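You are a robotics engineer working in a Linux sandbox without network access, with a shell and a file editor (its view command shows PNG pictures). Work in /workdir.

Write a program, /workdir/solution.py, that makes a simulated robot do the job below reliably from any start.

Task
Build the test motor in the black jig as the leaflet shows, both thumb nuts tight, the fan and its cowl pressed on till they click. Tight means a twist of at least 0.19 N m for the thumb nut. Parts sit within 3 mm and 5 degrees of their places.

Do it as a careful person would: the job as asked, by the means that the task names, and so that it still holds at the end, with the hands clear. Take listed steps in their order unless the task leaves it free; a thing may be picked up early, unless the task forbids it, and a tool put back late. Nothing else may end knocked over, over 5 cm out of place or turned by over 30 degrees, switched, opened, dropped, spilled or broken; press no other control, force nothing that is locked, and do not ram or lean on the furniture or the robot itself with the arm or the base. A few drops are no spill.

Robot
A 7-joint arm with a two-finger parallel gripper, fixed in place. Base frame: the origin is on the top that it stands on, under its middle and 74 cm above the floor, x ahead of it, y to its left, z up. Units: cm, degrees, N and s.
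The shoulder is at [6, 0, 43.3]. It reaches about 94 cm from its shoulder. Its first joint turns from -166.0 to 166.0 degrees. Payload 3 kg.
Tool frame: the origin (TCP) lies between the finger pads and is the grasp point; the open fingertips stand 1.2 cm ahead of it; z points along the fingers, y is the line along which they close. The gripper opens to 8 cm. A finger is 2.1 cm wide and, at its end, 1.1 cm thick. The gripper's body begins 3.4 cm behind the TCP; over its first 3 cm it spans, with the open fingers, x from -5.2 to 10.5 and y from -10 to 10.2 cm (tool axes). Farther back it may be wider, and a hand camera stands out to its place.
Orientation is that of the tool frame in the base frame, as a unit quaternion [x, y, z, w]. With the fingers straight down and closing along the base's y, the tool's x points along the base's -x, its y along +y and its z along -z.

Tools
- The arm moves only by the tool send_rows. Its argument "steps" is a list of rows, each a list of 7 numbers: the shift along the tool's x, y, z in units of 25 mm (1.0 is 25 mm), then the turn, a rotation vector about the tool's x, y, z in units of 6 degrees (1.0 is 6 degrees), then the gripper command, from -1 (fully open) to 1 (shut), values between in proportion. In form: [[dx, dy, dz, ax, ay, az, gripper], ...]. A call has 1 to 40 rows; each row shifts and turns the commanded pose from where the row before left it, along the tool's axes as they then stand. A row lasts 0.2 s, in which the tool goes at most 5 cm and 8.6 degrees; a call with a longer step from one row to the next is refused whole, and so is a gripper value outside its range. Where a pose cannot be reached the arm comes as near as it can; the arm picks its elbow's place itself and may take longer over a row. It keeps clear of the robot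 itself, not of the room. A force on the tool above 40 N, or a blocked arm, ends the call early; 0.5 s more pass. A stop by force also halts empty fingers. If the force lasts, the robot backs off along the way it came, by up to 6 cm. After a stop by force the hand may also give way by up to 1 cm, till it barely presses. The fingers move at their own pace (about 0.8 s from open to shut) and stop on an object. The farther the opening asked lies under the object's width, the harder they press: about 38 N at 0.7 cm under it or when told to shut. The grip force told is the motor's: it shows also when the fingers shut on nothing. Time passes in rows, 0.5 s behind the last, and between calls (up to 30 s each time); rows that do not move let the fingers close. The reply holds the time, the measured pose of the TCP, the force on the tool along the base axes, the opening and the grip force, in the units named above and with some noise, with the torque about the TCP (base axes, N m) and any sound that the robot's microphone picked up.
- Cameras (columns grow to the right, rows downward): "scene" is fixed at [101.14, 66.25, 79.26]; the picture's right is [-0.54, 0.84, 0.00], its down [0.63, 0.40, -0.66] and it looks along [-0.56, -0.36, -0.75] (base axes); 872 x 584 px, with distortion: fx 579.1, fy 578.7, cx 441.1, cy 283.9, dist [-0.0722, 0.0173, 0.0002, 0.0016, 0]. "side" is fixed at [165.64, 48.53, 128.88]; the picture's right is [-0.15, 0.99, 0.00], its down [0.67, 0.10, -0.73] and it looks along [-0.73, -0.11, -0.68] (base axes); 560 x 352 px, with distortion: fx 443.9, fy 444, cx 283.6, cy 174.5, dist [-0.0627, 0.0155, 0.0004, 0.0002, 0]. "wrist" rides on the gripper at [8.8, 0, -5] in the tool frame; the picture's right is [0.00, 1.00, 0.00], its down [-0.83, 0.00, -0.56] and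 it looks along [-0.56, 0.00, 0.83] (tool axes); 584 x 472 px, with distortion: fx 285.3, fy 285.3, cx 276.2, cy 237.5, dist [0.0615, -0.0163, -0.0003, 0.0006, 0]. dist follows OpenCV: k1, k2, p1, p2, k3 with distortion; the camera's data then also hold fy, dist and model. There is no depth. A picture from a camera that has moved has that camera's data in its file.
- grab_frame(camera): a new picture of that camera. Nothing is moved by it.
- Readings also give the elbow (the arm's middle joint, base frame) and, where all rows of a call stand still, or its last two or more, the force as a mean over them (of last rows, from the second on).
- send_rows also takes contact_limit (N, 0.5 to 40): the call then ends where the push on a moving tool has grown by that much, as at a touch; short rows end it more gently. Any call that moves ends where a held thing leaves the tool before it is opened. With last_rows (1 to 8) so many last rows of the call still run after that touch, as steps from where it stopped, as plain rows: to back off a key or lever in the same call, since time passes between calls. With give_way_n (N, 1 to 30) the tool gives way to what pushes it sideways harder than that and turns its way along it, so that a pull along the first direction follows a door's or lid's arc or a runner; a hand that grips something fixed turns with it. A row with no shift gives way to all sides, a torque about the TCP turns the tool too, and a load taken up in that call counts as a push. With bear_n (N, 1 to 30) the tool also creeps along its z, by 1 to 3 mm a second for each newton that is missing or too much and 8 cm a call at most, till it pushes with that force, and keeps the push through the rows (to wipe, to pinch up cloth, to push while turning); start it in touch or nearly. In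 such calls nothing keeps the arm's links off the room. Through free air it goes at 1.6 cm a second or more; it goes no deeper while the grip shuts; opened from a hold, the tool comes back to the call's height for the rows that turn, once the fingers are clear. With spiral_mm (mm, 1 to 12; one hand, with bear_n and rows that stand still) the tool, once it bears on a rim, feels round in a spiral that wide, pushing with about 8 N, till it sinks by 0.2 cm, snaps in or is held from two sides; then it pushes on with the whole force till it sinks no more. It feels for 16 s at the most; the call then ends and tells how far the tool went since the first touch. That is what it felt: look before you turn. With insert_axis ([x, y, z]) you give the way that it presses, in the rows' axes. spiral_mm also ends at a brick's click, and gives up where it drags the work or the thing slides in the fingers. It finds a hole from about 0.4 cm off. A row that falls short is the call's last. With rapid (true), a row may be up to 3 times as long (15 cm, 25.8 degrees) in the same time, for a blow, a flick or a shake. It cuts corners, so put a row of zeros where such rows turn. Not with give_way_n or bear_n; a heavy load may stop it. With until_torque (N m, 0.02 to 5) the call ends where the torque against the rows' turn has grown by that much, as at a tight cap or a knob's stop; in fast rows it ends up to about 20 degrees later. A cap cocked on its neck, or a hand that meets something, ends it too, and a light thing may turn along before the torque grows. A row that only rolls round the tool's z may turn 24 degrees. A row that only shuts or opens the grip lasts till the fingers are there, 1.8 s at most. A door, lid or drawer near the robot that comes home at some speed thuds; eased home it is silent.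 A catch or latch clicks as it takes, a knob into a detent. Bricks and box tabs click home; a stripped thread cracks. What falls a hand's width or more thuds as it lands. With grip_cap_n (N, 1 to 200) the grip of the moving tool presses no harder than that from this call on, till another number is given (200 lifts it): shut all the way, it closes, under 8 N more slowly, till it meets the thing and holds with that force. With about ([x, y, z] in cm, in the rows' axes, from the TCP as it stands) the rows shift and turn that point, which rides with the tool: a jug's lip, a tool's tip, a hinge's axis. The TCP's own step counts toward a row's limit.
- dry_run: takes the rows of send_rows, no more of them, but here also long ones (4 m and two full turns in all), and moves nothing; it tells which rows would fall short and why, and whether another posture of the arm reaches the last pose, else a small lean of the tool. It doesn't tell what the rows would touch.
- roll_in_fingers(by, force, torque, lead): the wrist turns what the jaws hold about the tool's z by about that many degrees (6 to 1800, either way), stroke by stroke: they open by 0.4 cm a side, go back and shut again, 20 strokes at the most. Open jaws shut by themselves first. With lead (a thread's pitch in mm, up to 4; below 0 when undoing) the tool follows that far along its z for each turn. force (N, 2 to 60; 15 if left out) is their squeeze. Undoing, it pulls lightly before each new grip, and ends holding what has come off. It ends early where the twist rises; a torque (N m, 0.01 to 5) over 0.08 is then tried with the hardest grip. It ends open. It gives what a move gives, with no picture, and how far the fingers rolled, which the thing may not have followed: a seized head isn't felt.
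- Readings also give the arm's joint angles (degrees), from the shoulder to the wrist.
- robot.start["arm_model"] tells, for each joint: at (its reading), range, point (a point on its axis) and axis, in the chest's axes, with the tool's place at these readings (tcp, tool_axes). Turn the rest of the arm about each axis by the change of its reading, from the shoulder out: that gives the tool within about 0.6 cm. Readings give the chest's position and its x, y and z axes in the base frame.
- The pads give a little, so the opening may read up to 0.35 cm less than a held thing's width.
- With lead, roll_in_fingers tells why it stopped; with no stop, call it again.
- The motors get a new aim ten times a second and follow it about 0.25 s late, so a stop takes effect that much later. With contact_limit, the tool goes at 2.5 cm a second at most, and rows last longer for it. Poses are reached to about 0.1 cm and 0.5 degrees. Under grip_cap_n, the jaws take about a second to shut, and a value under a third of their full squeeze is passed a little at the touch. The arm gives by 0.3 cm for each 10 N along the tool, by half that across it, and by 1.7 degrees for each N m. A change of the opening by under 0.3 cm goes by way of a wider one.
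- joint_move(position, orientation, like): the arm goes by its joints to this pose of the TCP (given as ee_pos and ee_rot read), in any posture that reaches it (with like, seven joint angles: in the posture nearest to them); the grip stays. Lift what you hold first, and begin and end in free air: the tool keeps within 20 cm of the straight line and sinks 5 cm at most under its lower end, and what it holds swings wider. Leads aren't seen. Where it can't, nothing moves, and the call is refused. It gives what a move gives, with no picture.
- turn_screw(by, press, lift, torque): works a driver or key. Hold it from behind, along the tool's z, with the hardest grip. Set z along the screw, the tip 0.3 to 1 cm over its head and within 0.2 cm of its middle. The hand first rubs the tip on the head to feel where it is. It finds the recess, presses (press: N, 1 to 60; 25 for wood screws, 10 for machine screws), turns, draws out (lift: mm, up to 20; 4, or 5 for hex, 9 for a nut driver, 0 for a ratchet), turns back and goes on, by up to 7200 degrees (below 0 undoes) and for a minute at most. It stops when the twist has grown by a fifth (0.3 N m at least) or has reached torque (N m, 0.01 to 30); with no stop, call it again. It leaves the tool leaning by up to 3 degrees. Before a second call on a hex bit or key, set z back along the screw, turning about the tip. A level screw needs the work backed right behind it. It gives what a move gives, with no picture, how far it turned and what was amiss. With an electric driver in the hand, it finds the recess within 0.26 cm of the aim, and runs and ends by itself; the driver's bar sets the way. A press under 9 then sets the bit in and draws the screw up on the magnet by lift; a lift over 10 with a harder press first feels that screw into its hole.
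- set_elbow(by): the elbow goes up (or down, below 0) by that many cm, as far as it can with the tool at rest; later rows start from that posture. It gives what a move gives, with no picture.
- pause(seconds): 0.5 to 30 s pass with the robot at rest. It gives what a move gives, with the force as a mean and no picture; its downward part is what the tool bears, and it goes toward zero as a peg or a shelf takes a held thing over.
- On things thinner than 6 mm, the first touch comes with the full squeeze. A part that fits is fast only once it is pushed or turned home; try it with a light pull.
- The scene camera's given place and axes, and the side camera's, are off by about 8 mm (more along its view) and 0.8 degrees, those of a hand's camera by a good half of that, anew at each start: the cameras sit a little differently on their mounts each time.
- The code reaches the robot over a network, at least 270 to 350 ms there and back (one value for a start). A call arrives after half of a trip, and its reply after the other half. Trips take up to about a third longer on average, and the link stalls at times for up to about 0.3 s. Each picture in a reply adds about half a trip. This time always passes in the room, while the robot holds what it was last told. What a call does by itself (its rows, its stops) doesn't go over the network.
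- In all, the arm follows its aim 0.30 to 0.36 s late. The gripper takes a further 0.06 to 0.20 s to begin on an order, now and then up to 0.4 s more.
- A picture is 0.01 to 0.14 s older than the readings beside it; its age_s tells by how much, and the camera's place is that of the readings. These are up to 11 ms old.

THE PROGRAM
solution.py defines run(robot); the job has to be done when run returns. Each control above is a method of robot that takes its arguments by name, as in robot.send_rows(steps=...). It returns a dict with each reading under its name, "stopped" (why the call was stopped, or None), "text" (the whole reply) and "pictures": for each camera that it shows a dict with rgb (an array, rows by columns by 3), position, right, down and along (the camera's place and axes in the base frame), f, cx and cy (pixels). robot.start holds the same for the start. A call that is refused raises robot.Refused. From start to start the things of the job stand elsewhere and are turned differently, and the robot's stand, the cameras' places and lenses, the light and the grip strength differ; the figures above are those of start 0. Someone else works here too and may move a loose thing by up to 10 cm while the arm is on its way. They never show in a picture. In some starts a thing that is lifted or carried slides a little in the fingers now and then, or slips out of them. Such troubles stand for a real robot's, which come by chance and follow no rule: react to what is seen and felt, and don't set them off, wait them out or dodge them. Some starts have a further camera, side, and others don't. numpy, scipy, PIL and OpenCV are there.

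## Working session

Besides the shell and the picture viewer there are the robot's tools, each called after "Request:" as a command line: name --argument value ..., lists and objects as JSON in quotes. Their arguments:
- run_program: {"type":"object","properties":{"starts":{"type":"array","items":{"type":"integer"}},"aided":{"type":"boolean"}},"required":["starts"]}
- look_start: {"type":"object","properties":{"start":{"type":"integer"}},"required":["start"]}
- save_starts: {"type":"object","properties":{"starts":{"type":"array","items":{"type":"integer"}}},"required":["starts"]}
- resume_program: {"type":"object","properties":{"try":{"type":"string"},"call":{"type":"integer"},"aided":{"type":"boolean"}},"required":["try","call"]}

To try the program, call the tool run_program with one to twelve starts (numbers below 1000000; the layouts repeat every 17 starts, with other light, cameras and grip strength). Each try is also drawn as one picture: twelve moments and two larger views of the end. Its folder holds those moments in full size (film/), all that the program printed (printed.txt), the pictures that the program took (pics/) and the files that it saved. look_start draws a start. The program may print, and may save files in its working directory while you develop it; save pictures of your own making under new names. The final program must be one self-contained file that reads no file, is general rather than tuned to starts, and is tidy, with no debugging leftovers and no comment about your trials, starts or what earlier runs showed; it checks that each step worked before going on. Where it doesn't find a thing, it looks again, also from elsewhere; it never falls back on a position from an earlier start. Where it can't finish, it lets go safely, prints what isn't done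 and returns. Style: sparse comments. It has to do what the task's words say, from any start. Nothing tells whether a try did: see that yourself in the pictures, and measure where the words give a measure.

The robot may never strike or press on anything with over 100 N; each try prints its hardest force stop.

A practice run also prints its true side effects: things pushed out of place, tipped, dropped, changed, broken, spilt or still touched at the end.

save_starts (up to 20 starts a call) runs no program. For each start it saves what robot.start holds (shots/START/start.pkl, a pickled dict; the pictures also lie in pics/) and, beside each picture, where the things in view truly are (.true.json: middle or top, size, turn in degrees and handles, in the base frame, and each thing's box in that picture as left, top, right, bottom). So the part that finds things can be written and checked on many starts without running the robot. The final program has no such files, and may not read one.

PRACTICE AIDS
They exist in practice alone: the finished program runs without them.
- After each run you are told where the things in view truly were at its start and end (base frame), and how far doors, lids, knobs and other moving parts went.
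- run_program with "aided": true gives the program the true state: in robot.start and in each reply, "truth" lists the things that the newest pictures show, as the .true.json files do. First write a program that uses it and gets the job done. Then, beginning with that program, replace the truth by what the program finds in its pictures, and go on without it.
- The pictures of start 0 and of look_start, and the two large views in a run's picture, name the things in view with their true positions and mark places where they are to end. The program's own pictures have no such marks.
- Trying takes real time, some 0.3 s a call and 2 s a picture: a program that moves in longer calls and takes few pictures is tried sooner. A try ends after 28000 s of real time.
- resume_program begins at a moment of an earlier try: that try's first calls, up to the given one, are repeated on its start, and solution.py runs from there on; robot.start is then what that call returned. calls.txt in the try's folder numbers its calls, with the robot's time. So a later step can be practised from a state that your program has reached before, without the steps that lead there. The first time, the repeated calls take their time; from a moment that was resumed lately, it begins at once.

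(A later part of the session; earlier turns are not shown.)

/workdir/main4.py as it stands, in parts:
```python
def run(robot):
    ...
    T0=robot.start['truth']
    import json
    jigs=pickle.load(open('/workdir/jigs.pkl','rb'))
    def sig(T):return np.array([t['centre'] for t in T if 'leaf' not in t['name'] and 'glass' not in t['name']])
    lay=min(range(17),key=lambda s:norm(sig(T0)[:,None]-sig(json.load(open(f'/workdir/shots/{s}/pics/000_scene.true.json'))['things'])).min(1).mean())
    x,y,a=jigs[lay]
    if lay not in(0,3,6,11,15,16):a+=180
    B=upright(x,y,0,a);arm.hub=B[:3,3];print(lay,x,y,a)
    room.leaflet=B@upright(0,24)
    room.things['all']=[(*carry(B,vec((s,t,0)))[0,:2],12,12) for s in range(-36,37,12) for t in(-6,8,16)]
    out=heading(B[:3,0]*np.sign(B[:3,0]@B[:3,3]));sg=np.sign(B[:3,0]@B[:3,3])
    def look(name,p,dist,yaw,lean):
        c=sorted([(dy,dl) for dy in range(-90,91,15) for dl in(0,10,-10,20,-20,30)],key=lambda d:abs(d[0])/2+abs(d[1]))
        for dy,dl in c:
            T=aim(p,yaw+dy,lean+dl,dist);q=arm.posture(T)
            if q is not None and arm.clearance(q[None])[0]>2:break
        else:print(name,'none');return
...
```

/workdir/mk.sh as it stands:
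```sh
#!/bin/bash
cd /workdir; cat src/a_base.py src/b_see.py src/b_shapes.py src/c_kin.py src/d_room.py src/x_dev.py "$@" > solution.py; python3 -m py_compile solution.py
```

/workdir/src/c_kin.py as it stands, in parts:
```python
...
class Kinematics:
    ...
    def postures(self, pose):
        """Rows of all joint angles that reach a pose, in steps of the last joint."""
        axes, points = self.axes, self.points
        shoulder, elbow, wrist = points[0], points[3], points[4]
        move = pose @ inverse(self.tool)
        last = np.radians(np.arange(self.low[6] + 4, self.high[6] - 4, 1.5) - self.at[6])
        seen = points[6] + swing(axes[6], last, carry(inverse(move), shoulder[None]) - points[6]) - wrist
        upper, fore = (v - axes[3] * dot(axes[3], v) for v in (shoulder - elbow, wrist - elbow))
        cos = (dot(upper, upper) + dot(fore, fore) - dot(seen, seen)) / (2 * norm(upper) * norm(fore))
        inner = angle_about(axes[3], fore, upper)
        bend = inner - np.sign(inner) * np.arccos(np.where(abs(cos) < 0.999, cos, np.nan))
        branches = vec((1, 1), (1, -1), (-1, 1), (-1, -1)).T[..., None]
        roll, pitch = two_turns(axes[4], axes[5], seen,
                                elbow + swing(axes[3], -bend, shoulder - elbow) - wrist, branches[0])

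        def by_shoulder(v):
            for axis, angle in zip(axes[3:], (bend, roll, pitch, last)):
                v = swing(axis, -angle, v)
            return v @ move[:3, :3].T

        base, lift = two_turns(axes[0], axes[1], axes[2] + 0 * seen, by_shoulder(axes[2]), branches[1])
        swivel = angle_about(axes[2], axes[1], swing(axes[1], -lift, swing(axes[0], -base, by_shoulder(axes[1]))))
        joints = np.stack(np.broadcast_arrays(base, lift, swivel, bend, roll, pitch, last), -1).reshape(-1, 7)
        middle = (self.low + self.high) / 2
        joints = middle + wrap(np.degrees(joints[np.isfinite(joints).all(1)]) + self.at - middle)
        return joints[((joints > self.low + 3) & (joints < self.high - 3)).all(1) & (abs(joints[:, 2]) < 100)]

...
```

Request:
run_program --starts '[0,1,2,3,4,5,6,7,8]' --aided true

```text
start 0: the program ran to its end; ended at 76 s after 40 calls; force stops 0; side effects: none; picture: runs/016_start0/film.png
truly, at the start (base frame, cm): front end shield middle [32.0, 41.6, 4.7], turned 47.0 degrees; ball bearing middle [14.6, 2.9, 0.6], turned 13.0 degrees; wound stator middle [20.8, 33.5, 2.5], turned 15.0 degrees; motor rotor middle [44.8, 18.9, 5.7], turned 28.0 degrees; ball bearing middle [28.1, 24.1, 0.6], turned -167.0 degrees; housing ring middle [20.3, 22.2, 3.1], turned -136.0 degrees; rear end shield middle [67.2, 55.5, 0.8], turned -130.0 degrees; thumb nut middle [28.0, 52.3, 1.5], turned 26.0 degrees; thumb nut middle [51.7, 35.9, 1.5], turned 139.0 degrees; cooling fan middle [54.5, 44.1, 1.0], turned 175.0 degrees; fan cowl middle [48.1, 60.8, 1.5], turned 16.0 degrees
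truly, at the end (base frame, cm): front end shield middle [32.0, 41.6, 4.7], turned 47.0 degrees; ball bearing middle [14.6, 2.9, 0.6], turned 13.0 degrees; wound stator middle [20.8, 33.5, 2.5], turned 15.0 degrees; motor rotor middle [44.8, 18.9, 5.7], turned 28.0 degrees; ball bearing middle [28.1, 24.1, 0.6], turned -167.0 degrees; housing ring middle [20.3, 22.2, 3.1], turned -136.0 degrees; rear end shield middle [67.2, 55.5, 0.8], turned -130.0 degrees; thumb nut middle [28.0, 52.3, 1.5], turned 26.0 degrees; thumb nut middle [51.7, 35.9, 1.5], turned 139.0 degrees; cooling fan middle [54.5, 44.1, 1.0], turned 175.0 degrees; fan cowl middle [48.1, 60.8, 1.5], turned 16.0 degrees; leaflet middle [-0.8, 43.8, 13.3], turned 47.0 degrees
0 41.5 29.0 45
s0 0 0 [38.53 21.79 26.34] [ 35.  -5.  -0. 151.  -3.  44.  -8.] [-0.    0.05 -0.01]
s1 0 0 [52.67 35.93 26.34] [ 36.  24.   2. 110.  -2.  56.  -6.] [0.03 0.14 0.  ]
s2 0 0 [63.99 47.25 26.34] [40. 56. -1. 54. -0. 79. -6.] [ 0.02 -0.05 -0.06]
s3 0 0 [51.26 59.97 26.34] [51. 58.  2. 52. -1. 80.  8.] [-0.11  0.09 -0.09]
s4 0 0 [39.95 48.66 26.34] [ 56.  25.  -1. 109.   3.  56.   8.] [-0.07 -0.06 -0.07]
s5 0 0 [25.8  34.52 26.34] [ 50.  -4.  10. 149.   5.  44.  11.] [-0.05 -0.13 -0.11]
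s6 0 0 [25.85 34.57 26.86] [  60.  -10.   -2.  165.  -18.   12. -150.] [-0.02 -0.03 -0.08]
s7 0 0 [14.54 23.25 26.86] [ 95. -14.  -6. 163. 149. -24.  71.] [-0.03  0.14 -0.  ]
s8 0 0 [27.27 10.53 26.86] [  -0.  -17.    9.  165. -149.  -23.  -64.] [-0.06  0.02  0.05]
s9 0 0 [38.58 21.84 26.86] [  44.  -12.  -11.  167.    4.   10. -196.] [ 0.03 -0.05 -0.03]
u0 0 0 [30.29 14.29 17.41] [  44.    2.  -14.  162.    7.   38. -176.] [-0.03 -0.03  0.04]
u1 0 0 [24.01 27.01 17.41] [  55.    7.    0.  155.    6.   40. -175.] [-0.13 -0.05 -0.07]
u2 -30 0 [21.01 30.01 17.41] [  63.    8.   -1.  153.   10.   41. -172.] [0.   0.07 0.03]
c0 0 0 [41.32 29.08 12.93] [ 46.  24.  -8. 144. -34.  10. -84.] [0.07 0.04 0.04]
c1 0 0 [40.74 33.31 11.91] [ 55.  35.  -4. 120. -29.  54. -25.] [-0.02 -0.01  0.06]
c2 0 0 [40.42 27.92 12.81] [ 39.  22.   0. 146.  -1.  12.  -6.] [-0.01 -0.12 -0.01]
c3 0 0 [46.12 33.62 10.48] [41. 57.  0. 82. -3. 91. -2.] [ 0.04 -0.01 -0.12]
c4 15 0 [45.86 29.38 11.91] [ 30.  39.   2. 111.  15.  63.  16.] [-0.04  0.01 -0.05]
c5 0 0 [41.58 28.82 12.93] [ 35.  24.   6. 143.  34.  14.  72.] [-0.01 -0.1  -0.01]
c6 -15 0 [38.4  27.21 12.26] [  15.   25.   20.  141. -151.   18.  -30.] [-0.04  0.07  0.  ]

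start 1: the program ran to its end; ended at 76 s after 42 calls; force stops 0; side effects: none; picture: runs/016_start1/film.png
truly, at the start (base frame, cm): front end shield middle [44.8, 24.9, 4.7], turned 11.0 degrees; ball bearing middle [77.1, 9.7, 0.6], turned 117.0 degrees; wound stator middle [83.5, 28.5, 2.5], turned -19.0 degrees; motor rotor middle [33.3, 7.4, 5.7], turned -26.0 degrees; ball bearing middle [66.2, 28.1, 0.6], turned 92.0 degrees; housing ring middle [86.1, 12.8, 3.1], turned 167.0 degrees; rear end shield middle [62.3, 5.6, 0.8], turned 12.0 degrees; thumb nut middle [23.0, 6.8, 1.5], turned 12.0 degrees; thumb nut middle [34.4, 13.5, 1.5], turned 173.0 degrees; cooling fan middle [17.0, 0.6, 1.0], turned -121.0 degrees; fan cowl middle [29.5, 26.4, 1.5], turned -95.0 degrees; leaflet middle [67.3, -16.5, 13.3], turned 170.0 degrees
truly, at the end (base frame, cm): front end shield middle [44.8, 24.9, 4.7], turned 11.0 degrees; ball bearing middle [77.1, 9.7, 0.6], turned 117.0 degrees; wound stator middle [83.5, 28.5, 2.5], turned -19.0 degrees; motor rotor middle [33.3, 7.4, 5.7], turned -26.0 degrees; ball bearing middle [66.2, 28.1, 0.6], turned 92.0 degrees; housing ring middle [86.1, 12.8, 3.1], turned 167.0 degrees; rear end shield middle [62.3, 5.6, 0.8], turned 12.0 degrees; thumb nut middle [23.0, 6.8, 1.5], turned 12.0 degrees; thumb nut middle [34.4, 13.5, 1.5], turned 173.0 degrees; cooling fan middle [17.0, 0.6, 1.0], turned -121.0 degrees; fan cowl middle [29.5, 26.4, 1.5], turned -95.0 degrees; leaflet middle [67.3, -16.5, 13.3], turned 170.0 degrees
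1 50.0 17.0 180
s0 0 0 [42.8  20.   26.34] [-19.  -1.  46. 146.   8.  44.  22.] [0.06 0.04 0.  ]
s1 0 0 [62.8  20.   26.34] [ 17.  26.   2. 107.   3.  57.  17.] [0.07 0.04 0.09]
s2 0 0 [78.8  20.   26.34] [15. 59. -1. 49.  3. 81. 14.] [ 0.02  0.05 -0.1 ]
s3 0 0 [78.8   2.   26.34] [ 1. 50.  1. 65. -1. 75.  2.] [-0.06  0.02  0.05]
s4 0 0 [62.8   2.   26.34] [  1.  21.   1. 114.   0.  55.   2.] [ 0.02 -0.04 -0.02]
s5 0 0 [42.8   2.   26.34] [  0.  -8.   3. 154.   1.  43.   2.] [ 0.08 -0.11  0.07]
s6 0 0 [42.87  2.   26.86] [   4.  -15.   -2.  170.   -6.   10. -172.] [ 0.06 -0.01 -0.02]
s7 0 10 [31.46  2.   25.61] [ 77. -13. -62. 155. 152. -29.  40.] [-0.02 -0.04  0.  ]
s8 0 0 [26.87 20.   26.86] [ 64.  -4.  -3. 153. 150. -27.  88.] [-0.01 -0.1   0.11]
s9 0 0 [42.87 20.   26.86] [  23.   -7.    4.  160.  -24.   15. -130.] [0.09 0.08 0.03]
u0 0 0 [30.29 14.29 17.41] [  43.    2.  -13.  162.    7.   38. -176.] [ 0.03  0.02 -0.07]
u1 0 0 [24.01 27.01 17.41] [  54.    7.    1.  154.    6.   40. -175.] [-0.01 -0.06  0.04]
u2 0 0 [12.76 34.77 17.41] [  77.   10.    1.  149.    2.   43. -178.] [-0.09 -0.08 -0.11]
c0 0 0 [49.93 17.18 12.93] [ 25.  25.  -4. 139. -27.  19. -62.] [ 0.07 -0.02 -0.08]
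c1 0 20 [50.61 17.87 12.87] [ 24.  28.  -1. 130. -13.  36. -20.] [0.02 0.01 0.03]
c2 0 0 [48.47 17.   12.81] [ 22.  24.  -0. 143.   0.  13.  22.] [-0.09  0.01 -0.05]
c3 0 0 [56.53 17.   10.48] [15. 57. -0. 81. 11. 91. 10.] [-0.01 -0.06  0.  ]
c4 0 0 [52.51 13.42 11.91] [  5.  33.   3. 124.  40.  48.  29.] [-0.05 -0.02  0.07]
c5 0 0 [49.93 16.82 12.93] [ 14.  25.  10. 143.  30.   7. 102.] [-0.   -0.12  0.06]
c6 0 20 [49.8  17.   12.93] [  31.   25.   -9.  146.   -4.    0. -152.] [-0.05  0.04 -0.07]

start 2: the program ran to its end; ended at 70 s after 40 calls; force stops 0; side effects: none; picture: runs/016_start2/film.png
truly, at the start (base frame, cm): front end shield middle [76.4, -19.5, 4.7], turned -11.0 degrees; ball bearing middle [57.4, -17.3, 0.6], turned 138.0 degrees; wound stator middle [61.6, 5.9, 2.5], turned -162.0 degrees; motor rotor middle [42.6, -13.5, 5.7], turned 51.0 degrees; ball bearing middle [34.4, 2.1, 0.6], turned -163.0 degrees; housing ring middle [84.2, -5.4, 3.1], turned -174.0 degrees; rear end shield middle [13.5, -22.8, 0.8], turned -169.0 degrees; thumb nut middle [56.0, -11.2, 1.5], turned -93.0 degrees; thumb nut middle [29.2, 1.1, 1.5], turned 122.0 degrees; cooling fan middle [23.5, 7.2, 1.0], turned 152.0 degrees; fan cowl middle [32.3, -6.8, 1.5], turned 11.0 degrees
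truly, at the end (base frame, cm): front end shield middle [76.4, -19.5, 4.7], turned -11.0 degrees; ball bearing middle [57.4, -17.3, 0.6], turned 138.0 degrees; wound stator middle [61.6, 5.9, 2.5], turned -162.0 degrees; motor rotor middle [42.6, -13.5, 5.7], turned 51.0 degrees; ball bearing middle [34.4, 2.1, 0.6], turned -163.0 degrees; housing ring middle [84.2, -5.4, 3.1], turned -174.0 degrees; rear end shield middle [13.5, -22.8, 0.8], turned -169.0 degrees; thumb nut middle [56.0, -11.2, 1.5], turned -93.0 degrees; thumb nut middle [29.2, 1.1, 1.5], turned 122.0 degrees; cooling fan middle [23.5, 7.2, 1.0], turned 152.0 degrees; fan cowl middle [32.3, -6.8, 1.5], turned 11.0 degrees; leaflet middle [64.7, -41.5, 13.3], turned 168.0 degrees
2 51.5 -3.5 180
s0 0 0 [44.3  -0.5  26.34] [ -5.  -6.   4. 152.   0.  44.  -1.] [ 0.05 -0.11 -0.07]
s1 0 0 [64.3  -0.5  26.34] [  1.  23.  -2. 111.   1.  56.  -1.] [ 0.01 -0.02 -0.03]
s2 0 0 [80.3  -0.5  26.34] [ 1. 55. -2. 57.  2. 78. -1.] [-0.09  0.03  0.05]
s3 0 0 [ 80.3  -18.5   26.34] [-13.  65.  -0.  39.  -2.  86. -13.] [ 0.06  0.03 -0.02]
s4 0 0 [ 64.3  -18.5   26.34] [-18.  27.   1. 105.  -4.  58. -14.] [ 0.06  0.02 -0.12]
s5 0 0 [ 44.3  -18.5   26.34] [ 42.   1. -66. 145.  -5.  44. -20.] [-0.09  0.02  0.04]
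s6 0 0 [ 44.37 -18.5   26.86] [  30.  -12.  -61.  160.  -10.   13. -202.] [-0.01  0.   -0.  ]
s7 0 0 [ 28.37 -18.5   26.86] [ -63.   -5.    7.  153. -149.  -26.  -84.] [-0.   -0.02 -0.01]
s8 0 0 [28.37 -0.5  26.86] [ -33.  -23.   18.  168. -150.  -22.  -43.] [ 0.03  0.01 -0.06]
s9 0 0 [44.37 -0.5  26.86] [  -0.  -13.   -1.  168.    0.   10. -181.] [ 0.02 -0.01  0.15]
u0 0 0 [30.29 14.29 17.41] [  43.    2.  -14.  162.    7.   38. -176.] [-0.07  0.01 -0.02]
u1 0 0 [24.01 27.01 17.41] [  55.    7.    0.  155.    6.   40. -175.] [-0.04  0.11  0.12]
u2 0 0 [12.76 34.77 17.41] [  78.   10.    1.  149.    2.   43. -178.] [-0.08  0.1  -0.04]
c0 0 0 [51.43 -3.32 12.93] [  1.  23.  -7. 144. -36.  11. -80.] [-0.02  0.19 -0.04]
c1 0 0 [54.01  0.08 11.91] [  9.  35.  -2. 120. -30.  54. -24.] [ 0.06 -0.1   0.04]
c2 0 0 [49.97 -3.5  12.81] [ -5.  22.   0. 146.  -1.  11.  -4.] [-0.11  0.02 -0.02]
c3 0 0 [58.03 -3.5  10.48] [-2. 56. -1. 83. -1. 91. -2.] [ 0.01  0.08 -0.05]
c4 0 0 [54.01 -7.08 11.91] [-18.  36.   3. 117.  24.  57.  22.] [-0.04  0.02 -0.02]
c5 0 0 [51.43 -3.68 12.93] [-10.  23.   7. 143.  33.  13.  74.] [ 0.01  0.09 -0.05]
c6 0 0 [47.92 -3.5  12.26] [ 35.  28. -31. 142. 152.  19.  40.] [-0.15 -0.07  0.01]

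start 3: the program ran to its end; ended at 77 s after 42 calls; force stops 0; side effects: none; picture: runs/016_start3/film.png
truly, at the start (base frame, cm): front end shield middle [28.5, -2.7, 4.7], turned -79.0 degrees; ball bearing middle [37.5, -10.5, 0.6], turned 139.0 degrees; wound stator middle [41.9, -4.5, 2.5], turned 180.0 degrees; motor rotor middle [59.6, -11.1, 5.7], turned 75.0 degrees; ball bearing middle [59.6, 25.4, 0.6], turned -4.0 degrees; housing ring middle [45.3, 18.2, 3.1], turned -171.0 degrees; rear end shield middle [74.7, 24.5, 0.8], turned -178.0 degrees; thumb nut middle [90.1, 2.5, 1.5], turned -109.0 degrees; thumb nut middle [50.6, -3.5, 1.5], turned 158.0 degrees; cooling fan middle [72.3, 13.7, 1.0], turned 147.0 degrees; fan cowl middle [69.7, 5.4, 1.5], turned 1.0 degrees; leaflet middle [30.5, 34.4, 13.3], turned 3.0 degrees
truly, at the end (base frame, cm): front end shield middle [28.5, -2.7, 4.7], turned -79.0 degrees; ball bearing middle [37.5, -10.5, 0.6], turned 139.0 degrees; wound stator middle [41.9, -4.5, 2.5], turned 180.0 degrees; motor rotor middle [59.6, -11.1, 5.7], turned 75.0 degrees; ball bearing middle [59.6, 25.4, 0.6], turned -4.0 degrees; housing ring middle [45.3, 18.2, 3.1], turned -171.0 degrees; rear end shield middle [74.7, 24.5, 0.8], turned -178.0 degrees; thumb nut middle [90.1, 2.5, 1.5], turned -109.0 degrees; thumb nut middle [50.6, -3.5, 1.5], turned 158.0 degrees; cooling fan middle [72.3, 13.7, 1.0], turned 147.0 degrees; fan cowl middle [69.7, 5.4, 1.5], turned 1.0 degrees; leaflet middle [28.7, 36.8, 13.3], turned 1.0 degrees
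3 49.5 3.5 0
s0 0 0 [42.3   0.5  26.34] [  0.  -9.   1. 156.   0.  43.   0.] [-0.04 -0.06 -0.1 ]
s1 0 0 [62.3   0.5  26.34] [  0.  20.   0. 116.  -0.  54.   0.] [-0.02  0.05 -0.03]
s2 0 0 [78.3   0.5  26.34] [ 0. 49.  0. 68. -0. 74.  0.] [ 0.11 -0.02  0.11]
s3 0 0 [78.3  18.5  26.34] [15. 55. -2. 56.  4. 78. 12.] [-0.11  0.06  0.03]
s4 0 0 [62.3  18.5  26.34] [ 17.  24.   1. 109.   3.  56.  16.] [0.03 0.03 0.  ]
s5 0 0 [42.3  18.5  26.34] [ 39.  -3. -13. 148.   5.  43.  22.] [-0.02  0.01  0.09]
s6 0 0 [42.37 18.5  26.86] [  24.   -9.    1.  162.  -25.   15. -132.] [ 0.02 -0.08 -0.05]
s7 0 0 [26.37 18.5  26.86] [ 62.  -7.  -1. 156. 150. -27.  88.] [ 0.06  0.07 -0.05]
s8 0 10 [30.96  0.5  25.61] [ 69. -14. -58. 157. 153. -28.  35.] [-0.03  0.   -0.08]
s9 0 0 [42.37  0.5  26.86] [  15.  -17.  -20.  171.  -24.   11. -163.] [-0.   -0.01  0.11]
u0 0 0 [30.29 14.29 17.41] [  43.    2.  -13.  162.    7.   38. -176.] [0.03 0.11 0.04]
u1 0 -10 [21.67 24.67 20.34] [  58.   -7.   -1.  168.    4.   32. -172.] [-0.1   0.07  0.05]
u2 -15 -10 [15.55 30.07 20.34] [  74.   -4.   -2.  164.    4.   32. -172.] [ 0.02 -0.01  0.04]
c0 0 0 [49.43  3.68 12.93] [  9.  22.  -7. 146. -38.  12. -70.] [ 0.11  0.03 -0.02]
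c1 0 0 [52.01  7.08 11.91] [ 19.  34.  -3. 121. -24.  56. -20.] [-0.01 -0.08  0.05]
c2 0 0 [47.97  3.5  12.81] [  5.  21.   0. 150.  -0.  10.   5.] [ 0.08 -0.04  0.05]
c3 0 0 [56.03  3.5  10.48] [ 3. 53.  0. 89.  2. 88.  2.] [-0.06 -0.11 -0.06]
c4 0 0 [52.01 -0.08 11.91] [-11.  33.   4. 124.  29.  52.  23.] [-0.02  0.04 -0.  ]
c5 0 0 [49.43  3.32 12.93] [ -1.  22.   8. 147.  40.   9.  77.] [-0.04  0.17  0.17]
c6 0 0 [45.92  3.5  12.26] [ -38.   27.   34.  146. -154.   21.  -38.] [ 0.03 -0.07 -0.09]

start 4: the program ran to its end; ended at 76 s after 40 calls; force stops 0; side effects: none; picture: runs/016_start4/film.png
truly, at the start (base frame, cm): front end shield middle [49.8, 16.0, 4.7], turned -25.0 degrees; ball bearing middle [27.2, 33.1, 0.6], turned 134.0 degrees; wound stator middle [36.5, 43.6, 2.5], turned -175.0 degrees; motor rotor middle [21.0, -15.9, 5.7], turned -41.0 degrees; ball bearing middle [44.8, 32.5, 0.6], turned 153.0 degrees; housing ring middle [47.4, 47.0, 3.1], turned 57.0 degrees; rear end shield middle [30.5, -7.3, 0.8], turned -158.0 degrees; thumb nut middle [32.9, 13.3, 1.5], turned -3.0 degrees; thumb nut middle [39.8, 20.5, 1.5], turned 173.0 degrees; cooling fan middle [17.4, 9.2, 1.0], turned 137.0 degrees; fan cowl middle [39.2, 10.1, 1.5], turned -52.0 degrees; magnifying glass middle [38.2, -18.4, 0.9], turned -150.0 degrees; leaflet middle [65.7, 4.8, 13.3], turned -138.0 degrees
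truly, at the end (base frame, cm): front end shield middle [49.8, 16.0, 4.7], turned -25.0 degrees; ball bearing middle [27.2, 33.1, 0.6], turned 134.0 degrees; wound stator middle [36.5, 43.6, 2.5], turned -175.0 degrees; motor rotor middle [21.0, -15.9, 5.7], turned -41.0 degrees; ball bearing middle [44.8, 32.5, 0.6], turned 153.0 degrees; housing ring middle [47.4, 47.0, 3.1], turned 57.0 degrees; rear end shield middle [30.5, -7.3, 0.8], turned -158.0 degrees; thumb nut middle [32.9, 13.3, 1.5], turned -3.0 degrees; thumb nut middle [39.8, 20.5, 1.5], turned 173.0 degrees; cooling fan middle [17.4, 9.2, 1.0], turned 137.0 degrees; fan cowl middle [39.2, 10.1, 1.5], turned -52.0 degrees; leaflet middle [65.7, 4.8, 13.3], turned -138.0 degrees
4 30.5 27.0 225
s0 0 0 [23.29 24.03 26.34] [ 53. -21.   1. 167.   3.  43.   6.] [-0.09  0.04  0.05]
s1 0 0 [37.43 38.17 26.34] [ 46.  10.   4. 131.   0.  49.   5.] [ 0.07 -0.06  0.01]
s2 0 0 [48.75 49.49 26.34] [49. 34. -0. 93.  1. 63.  4.] [-0.03  0.   -0.02]
s3 0 0 [61.47 36.76 26.34] [ 34.  36.  -0.  89.  -2.  64. -10.] [ 0.12 -0.07 -0.04]
s4 0 0 [50.16 25.45 26.34] [ 27.  12.   3. 128.  -4.  50. -12.] [ 0.2  -0.04  0.02]
s5 0 0 [36.02 11.3  26.34] [ 20. -16.   2. 164.  -5.  42. -19.] [-0.12  0.03  0.14]
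s6 0 0 [36.07 11.35 26.86] [  -2.   -2.   11.  148. -157.  -24.  -56.] [-0.02  0.04 -0.07]
s7 0 10 [28.    3.29 25.61] [ -42.  -13.   38.  160. -155.  -28.  -72.] [ 0.04  0.04 -0.02]
s8 0 10 [15.27 16.01 25.61] [102. -20. -29. 168. 154. -28.  53.] [-0.03 -0.06  0.05]
s9 0 0 [23.34 24.08 26.86] [ 97. -10. -31. 154. 152. -22.  46.] [0.03 0.01 0.02]
u0 0 0 [30.29 14.29 17.41] [  41.    2.  -12.  162.    6.   38. -176.] [-0.2  -0.   -0.05]
u1 0 0 [24.01 27.01 17.41] [  54.    7.    1.  155.    6.   40. -175.] [ 0.06 -0.05 -0.01]
u2 0 0 [12.76 34.77 17.41] [  77.   10.    1.  149.    2.   43. -178.] [-0.01 -0.14 -0.14]
c0 0 0 [30.32 27.08 12.93] [ 48.  17.  -7. 155. -62.   8. -52.] [-0.17 -0.1   0.03]
c1 0 0 [29.74 31.31 11.91] [ 63.  27.  -3. 135. -28.  49. -16.] [-0.    0.02  0.01]
c2 0 0 [29.42 25.92 12.81] [ 47.  15.   0. 162.  -1.   2.   4.] [ 0.1  -0.02  0.07]
c3 0 0 [35.12 31.62 10.48] [ 47.  44.  -1. 108.   2.  78.   0.] [-0.02 -0.04 -0.01]
c4 0 0 [34.81 26.24 11.91] [ 32.  26.   3. 137.  31.  48.  17.] [ 0.06  0.01 -0.03]
c5 0 0 [30.58 26.82 12.93] [ 51.  17.   4. 155.  67.   8.  53.] [-0.04  0.08  0.1 ]
c6 0 0 [27.97 24.47 12.26] [ -31.   36.   56.  160. -154.   32.  -58.] [ 0.08  0.03 -0.03]

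start 5: the program ran to its end; ended at 82 s after 42 calls; force stops 0; side effects: none; picture: runs/016_start5/film.png
truly, at the start (base frame, cm): front end shield middle [54.2, 25.4, 4.7], turned 11.0 degrees; ball bearing middle [50.6, 60.1, 0.6], turned -15.0 degrees; wound stator middle [63.0, 39.1, 2.5], turned -169.0 degrees; motor rotor middle [51.0, 12.8, 5.7], turned -92.0 degrees; ball bearing middle [34.7, 18.9, 0.6], turned -72.0 degrees; housing ring middle [56.6, 53.6, 3.1], turned -76.0 degrees; rear end shield middle [34.7, 41.9, 0.8], turned 32.0 degrees; thumb nut middle [15.5, 15.5, 1.5], turned -78.0 degrees; thumb nut middle [20.9, 29.9, 1.5], turned -161.0 degrees; cooling fan middle [5.6, 15.1, 1.0], turned 9.0 degrees; fan cowl middle [24.2, 7.7, 1.5], turned 17.0 degrees
truly, at the end (base frame, cm): front end shield middle [54.2, 25.4, 4.7], turned 11.0 degrees; ball bearing middle [50.6, 60.1, 0.6], turned -15.0 degrees; wound stator middle [63.0, 39.1, 2.5], turned -169.0 degrees; motor rotor middle [51.0, 12.8, 5.7], turned -92.0 degrees; ball bearing middle [34.7, 18.9, 0.6], turned -72.0 degrees; housing ring middle [56.6, 53.6, 3.1], turned -76.0 degrees; rear end shield middle [34.7, 41.9, 0.8], turned 32.0 degrees; thumb nut middle [15.5, 15.5, 1.5], turned -78.0 degrees; thumb nut middle [20.9, 29.9, 1.5], turned -161.0 degrees; cooling fan middle [5.6, 15.1, 1.0], turned 9.0 degrees; fan cowl middle [24.2, 7.7, 1.5], turned 17.0 degrees; leaflet middle [69.8, 11.0, 13.3], turned -134.0 degrees
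5 39.0 33.0 225
s0 0 0 [31.79 30.03 26.34] [ 51.  -4.  -2. 150.   1.  44.   4.] [ 0.09  0.1  -0.05]
s1 0 0 [45.93 44.17 26.34] [ 49.  25.  -1. 108.   1.  57.   2.] [ 0.04  0.03 -0.06]
s2 0 0 [57.25 55.49 26.34] [47. 59. -0. 49.  1. 82.  2.] [ 0.1  -0.06  0.06]
s3 -15 0 [68.83 44.25 26.34] [35. 70.  1. 30.  0. 91.  5.] [0.01 0.19 0.16]
s4 0 0 [58.66 31.45 26.34] [ 30.  28.   1. 104.  -3.  58. -12.] [-0.09 -0.06  0.03]
s5 0 0 [44.52 17.3  26.34] [ 60.  -0. -35. 145.  -5.  44. -16.] [-0.01 -0.08 -0.01]
s6 0 0 [44.57 17.35 26.86] [  66.   -9.  -45.  161.   -3.   12. -202.] [-0.05  0.05 -0.04]
s7 0 0 [33.25  6.04 26.86] [ -10.   -8.    6.  156. -150.  -25.  -76.] [-0.01  0.01 -0.04]
s8 0 0 [20.53 18.77 26.86] [ 83. -20. -16. 166. 150. -22.  50.] [-0.06  0.07 -0.07]
s9 0 0 [31.84 30.08 26.86] [  50.  -11.   -1.  166.   -6.   10. -170.] [-0.03  0.03 -0.09]
u0 0 0 [30.29 14.29 17.41] [  44.    2.  -14.  162.    7.   38. -177.] [ 0.11  0.14 -0.06]
u1 0 0 [24.01 27.01 17.41] [  55.    7.    0.  155.    6.   40. -175.] [ 0.   -0.08 -0.02]
u2 0 0 [12.76 34.77 17.41] [  78.   10.    1.  149.    2.   43. -178.] [-0.03  0.14  0.09]
c0 0 0 [38.82 33.08 12.93] [ 50.  24.  -7. 142. -32.  13. -79.] [ 0.01  0.09 -0.09]
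c1 0 0 [38.24 37.31 11.91] [ 59.  36.  -3. 116. -26.  57. -24.] [0.12 0.02 0.03]
c2 0 0 [37.92 31.92 12.81] [ 45.  23.   0. 144.  -1.  13.   0.] [-0.01 -0.08 -0.02]
c3 0 0 [43.62 37.62 10.48] [44. 58.  1. 79. -1. 93.  0.] [-0.15  0.03 -0.04]
c4 0 0 [43.31 32.24 11.91] [ 32.  36.   2. 116.  27.  57.  23.] [ 0.06  0.16 -0.01]
c5 0 0 [39.08 32.82 12.93] [ 40.  24.   6. 142.  33.  13.  78.] [-0.05 -0.01 -0.07]
c6 0 0 [36.47 30.47 12.26] [  -2.   31.   37.  141. -152.   18.  -49.] [ 0.07 -0.04 -0.02]

start 6: the program ran to its end; ended at 76 s after 41 calls; force stops 0; side effects: none; picture: runs/016_start6/film.png
truly, at the start (base frame, cm): front end shield middle [42.8, 14.8, 4.7], turned -133.0 degrees; ball bearing middle [37.7, -14.1, 0.6], turned -66.0 degrees; wound stator middle [27.5, -3.7, 2.5], turned 9.0 degrees; motor rotor middle [74.3, 8.9, 5.7], turned -15.0 degrees; ball bearing middle [49.1, -7.9, 0.6], turned 14.0 degrees; housing ring middle [31.3, 6.9, 3.1], turned -176.0 degrees; rear end shield middle [70.6, 19.4, 0.8], turned 132.0 degrees; thumb nut middle [63.5, -5.6, 1.5], turned -151.0 degrees; thumb nut middle [59.5, 3.0, 1.5], turned 23.0 degrees; cooling fan middle [72.2, -11.0, 1.0], turned -105.0 degrees; fan cowl middle [86.0, 7.9, 1.5], turned -28.0 degrees; leaflet middle [29.1, 36.9, 13.3], turned -8.0 degrees; magnifying glass middle [71.0, 35.0, 0.9], turned -15.0 degrees
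truly, at the end (base frame, cm): front end shield middle [42.8, 14.8, 4.7], turned -133.0 degrees; ball bearing middle [37.7, -14.1, 0.6], turned -66.0 degrees; wound stator middle [27.5, -3.7, 2.5], turned 9.0 degrees; motor rotor middle [74.3, 8.9, 5.7], turned -15.0 degrees; ball bearing middle [49.1, -7.9, 0.6], turned 14.0 degrees; housing ring middle [31.3, 6.9, 3.1], turned -176.0 degrees; rear end shield middle [70.6, 19.4, 0.8], turned 132.0 degrees; thumb nut middle [63.5, -5.6, 1.5], turned -151.0 degrees; thumb nut middle [59.5, 3.0, 1.5], turned 23.0 degrees; cooling fan middle [72.2, -11.0, 1.0], turned -105.0 degrees; fan cowl middle [86.0, 7.9, 1.5], turned -28.0 degrees; leaflet middle [29.1, 36.9, 13.3], turned -8.0 degrees
6 44.5 0.0 0
s0 0 0 [37.3  -3.   26.34] [ -5. -17.  -0. 164.  -1.  43.  -4.] [0.04 0.03 0.05]
s1 0 0 [57.3  -3.   26.34] [ -4.  13.   1. 127.  -1.  50.  -2.] [ 0.04 -0.02 -0.12]
s2 0 0 [73.3  -3.   26.34] [-2. 38. -1. 86.  0. 66. -2.] [-0.14  0.02 -0.01]
s3 0 0 [73.3  15.   26.34] [12. 41. -0. 81.  2. 67. 11.] [-0.09  0.09  0.07]
s4 0 0 [57.3  15.   26.34] [ 13.  16.   3. 122.   2.  51.  14.] [-0.01  0.07 -0.06]
s5 0 0 [37.3  15.   26.34] [ 27. -12.  -2. 159.   5.  42.  20.] [0.02 0.03 0.07]
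s6 0 0 [37.37 15.   26.86] [  40.  -19.  -21.  171.  -43.   17. -121.] [0.05 0.13 0.02]
s7 0 0 [21.37 15.   26.86] [ 68. -15.   2. 166. 149. -27.  96.] [ 0.01 -0.11 -0.03]
s8 a move was refused: it found no way there; nothing moved
s9 0 0 [37.37 -3.   26.86] [ -63.   -8.   48.  151. -153.  -22.  -38.] [ 0.02 -0.1  -0.02]
u0 0 0 [30.29 14.29 17.41] [  41.    2.  -12.  162.    7.   37. -176.] [-0.09 -0.06 -0.05]
u1 -30 0 [28.77 18.76 17.41] [  42.    3.   -5.  160.   14.   37. -170.] [ 0.02 -0.03 -0.  ]
u2 no clear way for the arm
c0 0 0 [44.43  0.18 12.93] [  3.  19.  -8. 153. -56.   8. -60.] [ 0.13 -0.03  0.04]
c1 0 0 [47.01  3.58 11.91] [ 14.  29.  -2. 132. -29.  50. -18.] [-0.03  0.07  0.11]
c2 0 0 [42.97  0.   12.81] [ -0.  17.   0. 159.  -1.   4.   0.] [-0.04  0.12  0.22]
c3 0 0 [51.03  0.   10.48] [ -1.  46.   1. 103.  -1.  81.   0.] [ 0.05 -0.1  -0.01]
c4 0 0 [47.01 -3.58 11.91] [-16.  29.   4. 132.  28.  50.  18.] [ 0.04  0.06 -0.15]
c5 0 0 [44.43 -0.18 12.93] [ -1.  19.   7. 153.  57.   8.  59.] [-0.   -0.05 -0.02]
c6 0 0 [40.92  0.   12.26] [ -77.   38.   55.  156. -153.   30.  -62.] [ 0.21 -0.09  0.05]

start 7: the program ran to its end; ended at 71 s after 42 calls; force stops 0; side effects: none; picture: runs/016_start7/film.png
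truly, at the start (base frame, cm): front end shield middle [78.5, 9.8, 4.7], turned 151.0 degrees; ball bearing middle [85.2, -3.5, 0.6], turned 4.0 degrees; wound stator middle [76.9, -3.8, 2.5], turned -29.0 degrees; motor rotor middle [62.1, -10.1, 5.7], turned 164.0 degrees; ball bearing middle [62.7, -19.6, 0.6], turned -174.0 degrees; housing ring middle [67.0, -26.3, 3.1], turned -94.0 degrees; rear end shield middle [32.3, -5.9, 0.8], turned 19.0 degrees; thumb nut middle [15.3, 3.9, 1.5], turned -5.0 degrees; thumb nut middle [28.0, 8.3, 1.5], turned -68.0 degrees; cooling fan middle [34.1, 5.8, 1.0], turned -84.0 degrees; fan cowl middle [27.9, -24.5, 1.5], turned 19.0 degrees
truly, at the end (base frame, cm): front end shield middle [78.5, 9.8, 4.7], turned 151.0 degrees; ball bearing middle [85.2, -3.5, 0.6], turned 4.0 degrees; wound stator middle [76.9, -3.8, 2.5], turned -29.0 degrees; motor rotor middle [62.1, -10.1, 5.7], turned 164.0 degrees; ball bearing middle [62.7, -19.6, 0.6], turned -174.0 degrees; housing ring middle [67.0, -26.3, 3.1], turned -94.0 degrees; rear end shield middle [32.3, -5.9, 0.8], turned 19.0 degrees; thumb nut middle [15.3, 3.9, 1.5], turned -5.0 degrees; thumb nut middle [28.0, 8.3, 1.5], turned -68.0 degrees; cooling fan middle [34.1, 5.8, 1.0], turned -84.0 degrees; fan cowl middle [27.9, -24.5, 1.5], turned 19.0 degrees; leaflet middle [62.7, -42.2, 13.3], turned -178.0 degrees; magnifying glass middle [24.0, -40.0, 0.9], turned 165.0 degrees
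7 50.5 -5.5 180
s0 0 0 [43.3  -2.5  26.34] [ -1.  -7.  -3. 154.  -1.  44.  -2.] [-0.05 -0.01  0.  ]
s1 0 0 [63.3  -2.5  26.34] [ -1.  22.  -1. 113.   0.  55.  -2.] [-0.01 -0.06 -0.18]
s2 0 0 [79.3  -2.5  26.34] [-1. 52. -2. 62.  1. 76. -2.] [-0.08 -0.06 -0.02]
s3 0 0 [ 79.3  -20.5   26.34] [-15.  62.  -0.  44.  -2.  84. -14.] [ 0.04 -0.04 -0.01]
s4 0 0 [ 63.3  -20.5   26.34] [-20.  27.   2. 105.  -5.  58. -16.] [ 0.1  -0.06 -0.1 ]
s5 0 0 [ 43.3  -20.5   26.34] [-91.   0.  63. 145.  -7.  44. -22.] [ 0.03 -0.08 -0.07]
s6 0 0 [ 43.37 -20.5   26.86] [-84. -11.  60. 156.  46.  21. 114.] [ 0.15 -0.03 -0.02]
s7 0 0 [ 27.37 -20.5   26.86] [ -64.   -3.    4.  152. -150.  -27.  -86.] [ 0.07  0.07 -0.01]
s8 0 0 [27.37 -2.5  26.86] [ -36.  -24.   13.  169. -150.  -23.  -50.] [ 0.02  0.01 -0.12]
s9 0 0 [43.37 -2.5  26.86] [  -4.  -15.    1.  170.    6.   10. -188.] [ 0.09  0.13 -0.07]
u0 0 0 [30.29 14.29 17.41] [  43.    2.  -14.  162.    7.   38. -177.] [0.06 0.15 0.01]
u1 0 0 [24.01 27.01 17.41] [  54.    7.    1.  155.    6.   40. -175.] [0.01 0.02 0.12]
u2 0 0 [12.76 34.77 17.41] [  78.   10.    1.  149.    2.   43. -178.] [-0.16  0.14  0.12]
c0 0 0 [50.43 -5.32 12.93] [ -1.  23.  -8. 145. -37.   9. -82.] [-0.03 -0.03 -0.07]
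c1 0 0 [53.01 -1.92 11.91] [  7.  33.  -2. 123. -32.  53. -24.] [ 0.09  0.01 -0.01]
c2 0 0 [48.97 -5.5  12.81] [ -8.  21.   0. 148.  -0.  11.  -7.] [-0.02 -0.04 -0.02]
c3 0 20 [54.08 -5.5  12.26] [ -4.  36.  -2. 115.  -2.  59.  -4.] [ 0.02  0.04 -0.01]
c4 0 10 [52.08 -7.76 12.54] [-16.  29.   3. 127.  21.  45.  23.] [ 0.08 -0.1   0.08]
c5 0 0 [50.43 -5.68 12.93] [-12.  23.   7. 144.  34.  13.  71.] [-0.08 -0.14 -0.01]
c6 0 0 [46.92 -5.5  12.26] [ 26.  25. -27. 143. 152.  19.  34.] [-0.04 -0.08  0.04]

start 8: the program ran to its end; ended at 66 s after 39 calls; force stops 0; side effects: none; picture: runs/016_start8/film.png
truly, at the start (base frame, cm): front end shield middle [57.7, -8.6, 4.7], turned 21.0 degrees; ball bearing middle [68.3, 0.5, 0.6], turned 108.0 degrees; wound stator middle [76.4, 15.2, 2.5], turned 130.0 degrees; motor rotor middle [43.7, -2.1, 5.7], turned 44.0 degrees; ball bearing middle [34.0, 7.5, 0.6], turned -178.0 degrees; housing ring middle [81.1, -6.4, 3.1], turned -100.0 degrees; rear end shield middle [50.7, 14.6, 0.8], turned -2.0 degrees; thumb nut middle [12.4, 11.4, 1.5], turned -162.0 degrees; thumb nut middle [29.3, 6.2, 1.5], turned 130.0 degrees; cooling fan middle [38.6, 13.3, 1.0], turned -98.0 degrees; fan cowl middle [27.2, -12.9, 1.5], turned 104.0 degrees; leaflet middle [67.3, -30.7, 13.3], turned 179.0 degrees; magnifying glass middle [24.0, -30.0, 0.9], turned 165.0 degrees
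truly, at the end (base frame, cm): front end shield middle [57.7, -8.6, 4.7], turned 21.0 degrees; ball bearing middle [68.3, 0.5, 0.6], turned 108.0 degrees; wound stator middle [76.4, 15.2, 2.5], turned 130.0 degrees; motor rotor middle [43.7, -2.1, 5.7], turned 44.0 degrees; ball bearing middle [34.0, 7.5, 0.6], turned -178.0 degrees; housing ring middle [81.1, -6.4, 3.1], turned -100.0 degrees; rear end shield middle [50.7, 14.6, 0.8], turned -2.0 degrees; thumb nut middle [12.4, 11.4, 1.5], turned -162.0 degrees; thumb nut middle [29.3, 6.2, 1.5], turned 130.0 degrees; cooling fan middle [38.6, 13.3, 1.0], turned -98.0 degrees; fan cowl middle [27.2, -12.9, 1.5], turned 104.0 degrees; leaflet middle [67.3, -30.7, 13.3], turned 179.0 degrees
8 52.5 8.5 180
s0 0 0 [45.3  11.5  26.34] [ 15.  -2.   1. 147.   4.  44.  12.] [ 0.06  0.16 -0.1 ]
s1 0 0 [65.3  11.5  26.34] [ 10.  26.   1. 106.   2.  57.  10.] [-0.01 -0.08 -0.01]
s2 0 0 [81.3  11.5  26.34] [ 8. 63. -0. 43.  1. 84.  8.] [-0.03  0.05 -0.08]
s3 0 0 [81.3  -6.5  26.34] [-6. 60.  2. 48. -2. 82. -4.] [-0.08 -0.02 -0.09]
s4 0 0 [65.3  -6.5  26.34] [ -5.  25.  -1. 108.  -1.  57.  -6.] [-0.08 -0.02 -0.05]
s5 0 0 [45.3  -6.5  26.34] [ -5.  -3.  -4. 149.  -3.  44.  -7.] [-0.02 -0.05  0.14]
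s6 0 0 [45.37 -6.5  26.86] [  -3.  -10.   -6.  165.    7.   10. -196.] [-0.06  0.07 -0.02]
s7 0 0 [29.37 -6.5  26.86] [ -43.  -17.   10.  164. -150.  -22.  -60.] [-0.   -0.   -0.01]
s8 a move was refused: it found no way there; nothing moved
s9 0 0 [45.37 11.5  26.86] [  15.   -9.   -1.  163.  -19.   12. -148.] [ 0.19  0.11 -0.02]
u0 0 0 [30.29 14.29 17.41] [  41.    2.  -11.  162.    7.   37. -176.] [0.02 0.12 0.02]
u1 0 0 [24.01 27.01 17.41] [  54.    7.    1.  155.    6.   40. -175.] [ 0.    0.11 -0.1 ]
u2 0 0 [12.76 34.77 17.41] [  78.   10.    1.  149.    2.   42. -178.] [-0.04 -0.   -0.05]
c0 0 0 [52.43  8.68 12.93] [ 15.  25.  -6. 140. -29.  16. -72.] [-0.02  0.03  0.11]
c1 0 0 [55.01 12.08 11.91] [ 23.  39.  -3. 111. -20.  61. -20.] [-0.02  0.01  0.06]
c2 0 0 [50.97  8.5  12.81] [ 10.  24.   0. 143.  -0.  13.  11.] [-0.06  0.04  0.01]
c3 0 0 [59.03  8.5  10.48] [ 7. 59.  0. 78.  5. 93.  5.] [-0.06  0.06 -0.01]
c4 0 0 [55.01  4.92 11.91] [ -7.  35.   5. 119.  31.  53.  28.] [ 0.09 -0.07  0.02]
c5 0 0 [52.43  8.32 12.93] [  3.  25.   8. 142.  31.  10.  90.] [-0.09 -0.06 -0.02]
c6 0 0 [48.92  8.5  12.26] [  -9.   26.   15.  139. -150.   16.  -28.] [-0.07  0.1   0.04]
```

```bash
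cd /workdir && cat >> src/x_dev.py <<'E'
import builtins,os
_log=open('log.txt','w') if os.path.basename(os.getcwd())!='workdir' else None
def print(*a,**k):builtins.print(*a,file=_log,flush=True)
E
sed -i 's/room.leaflet=B@upright(0,24)/room.leaflet=B@upright(0,20)/' main4.py
sed -i 's/& (abs(joints\[:, 2\]) < 100)\]/\& (abs(joints[:, [2, 4]]) < 110).all(1)]/' src/c_kin.py
./mk.sh main4.py
```

```text
(no output)
```

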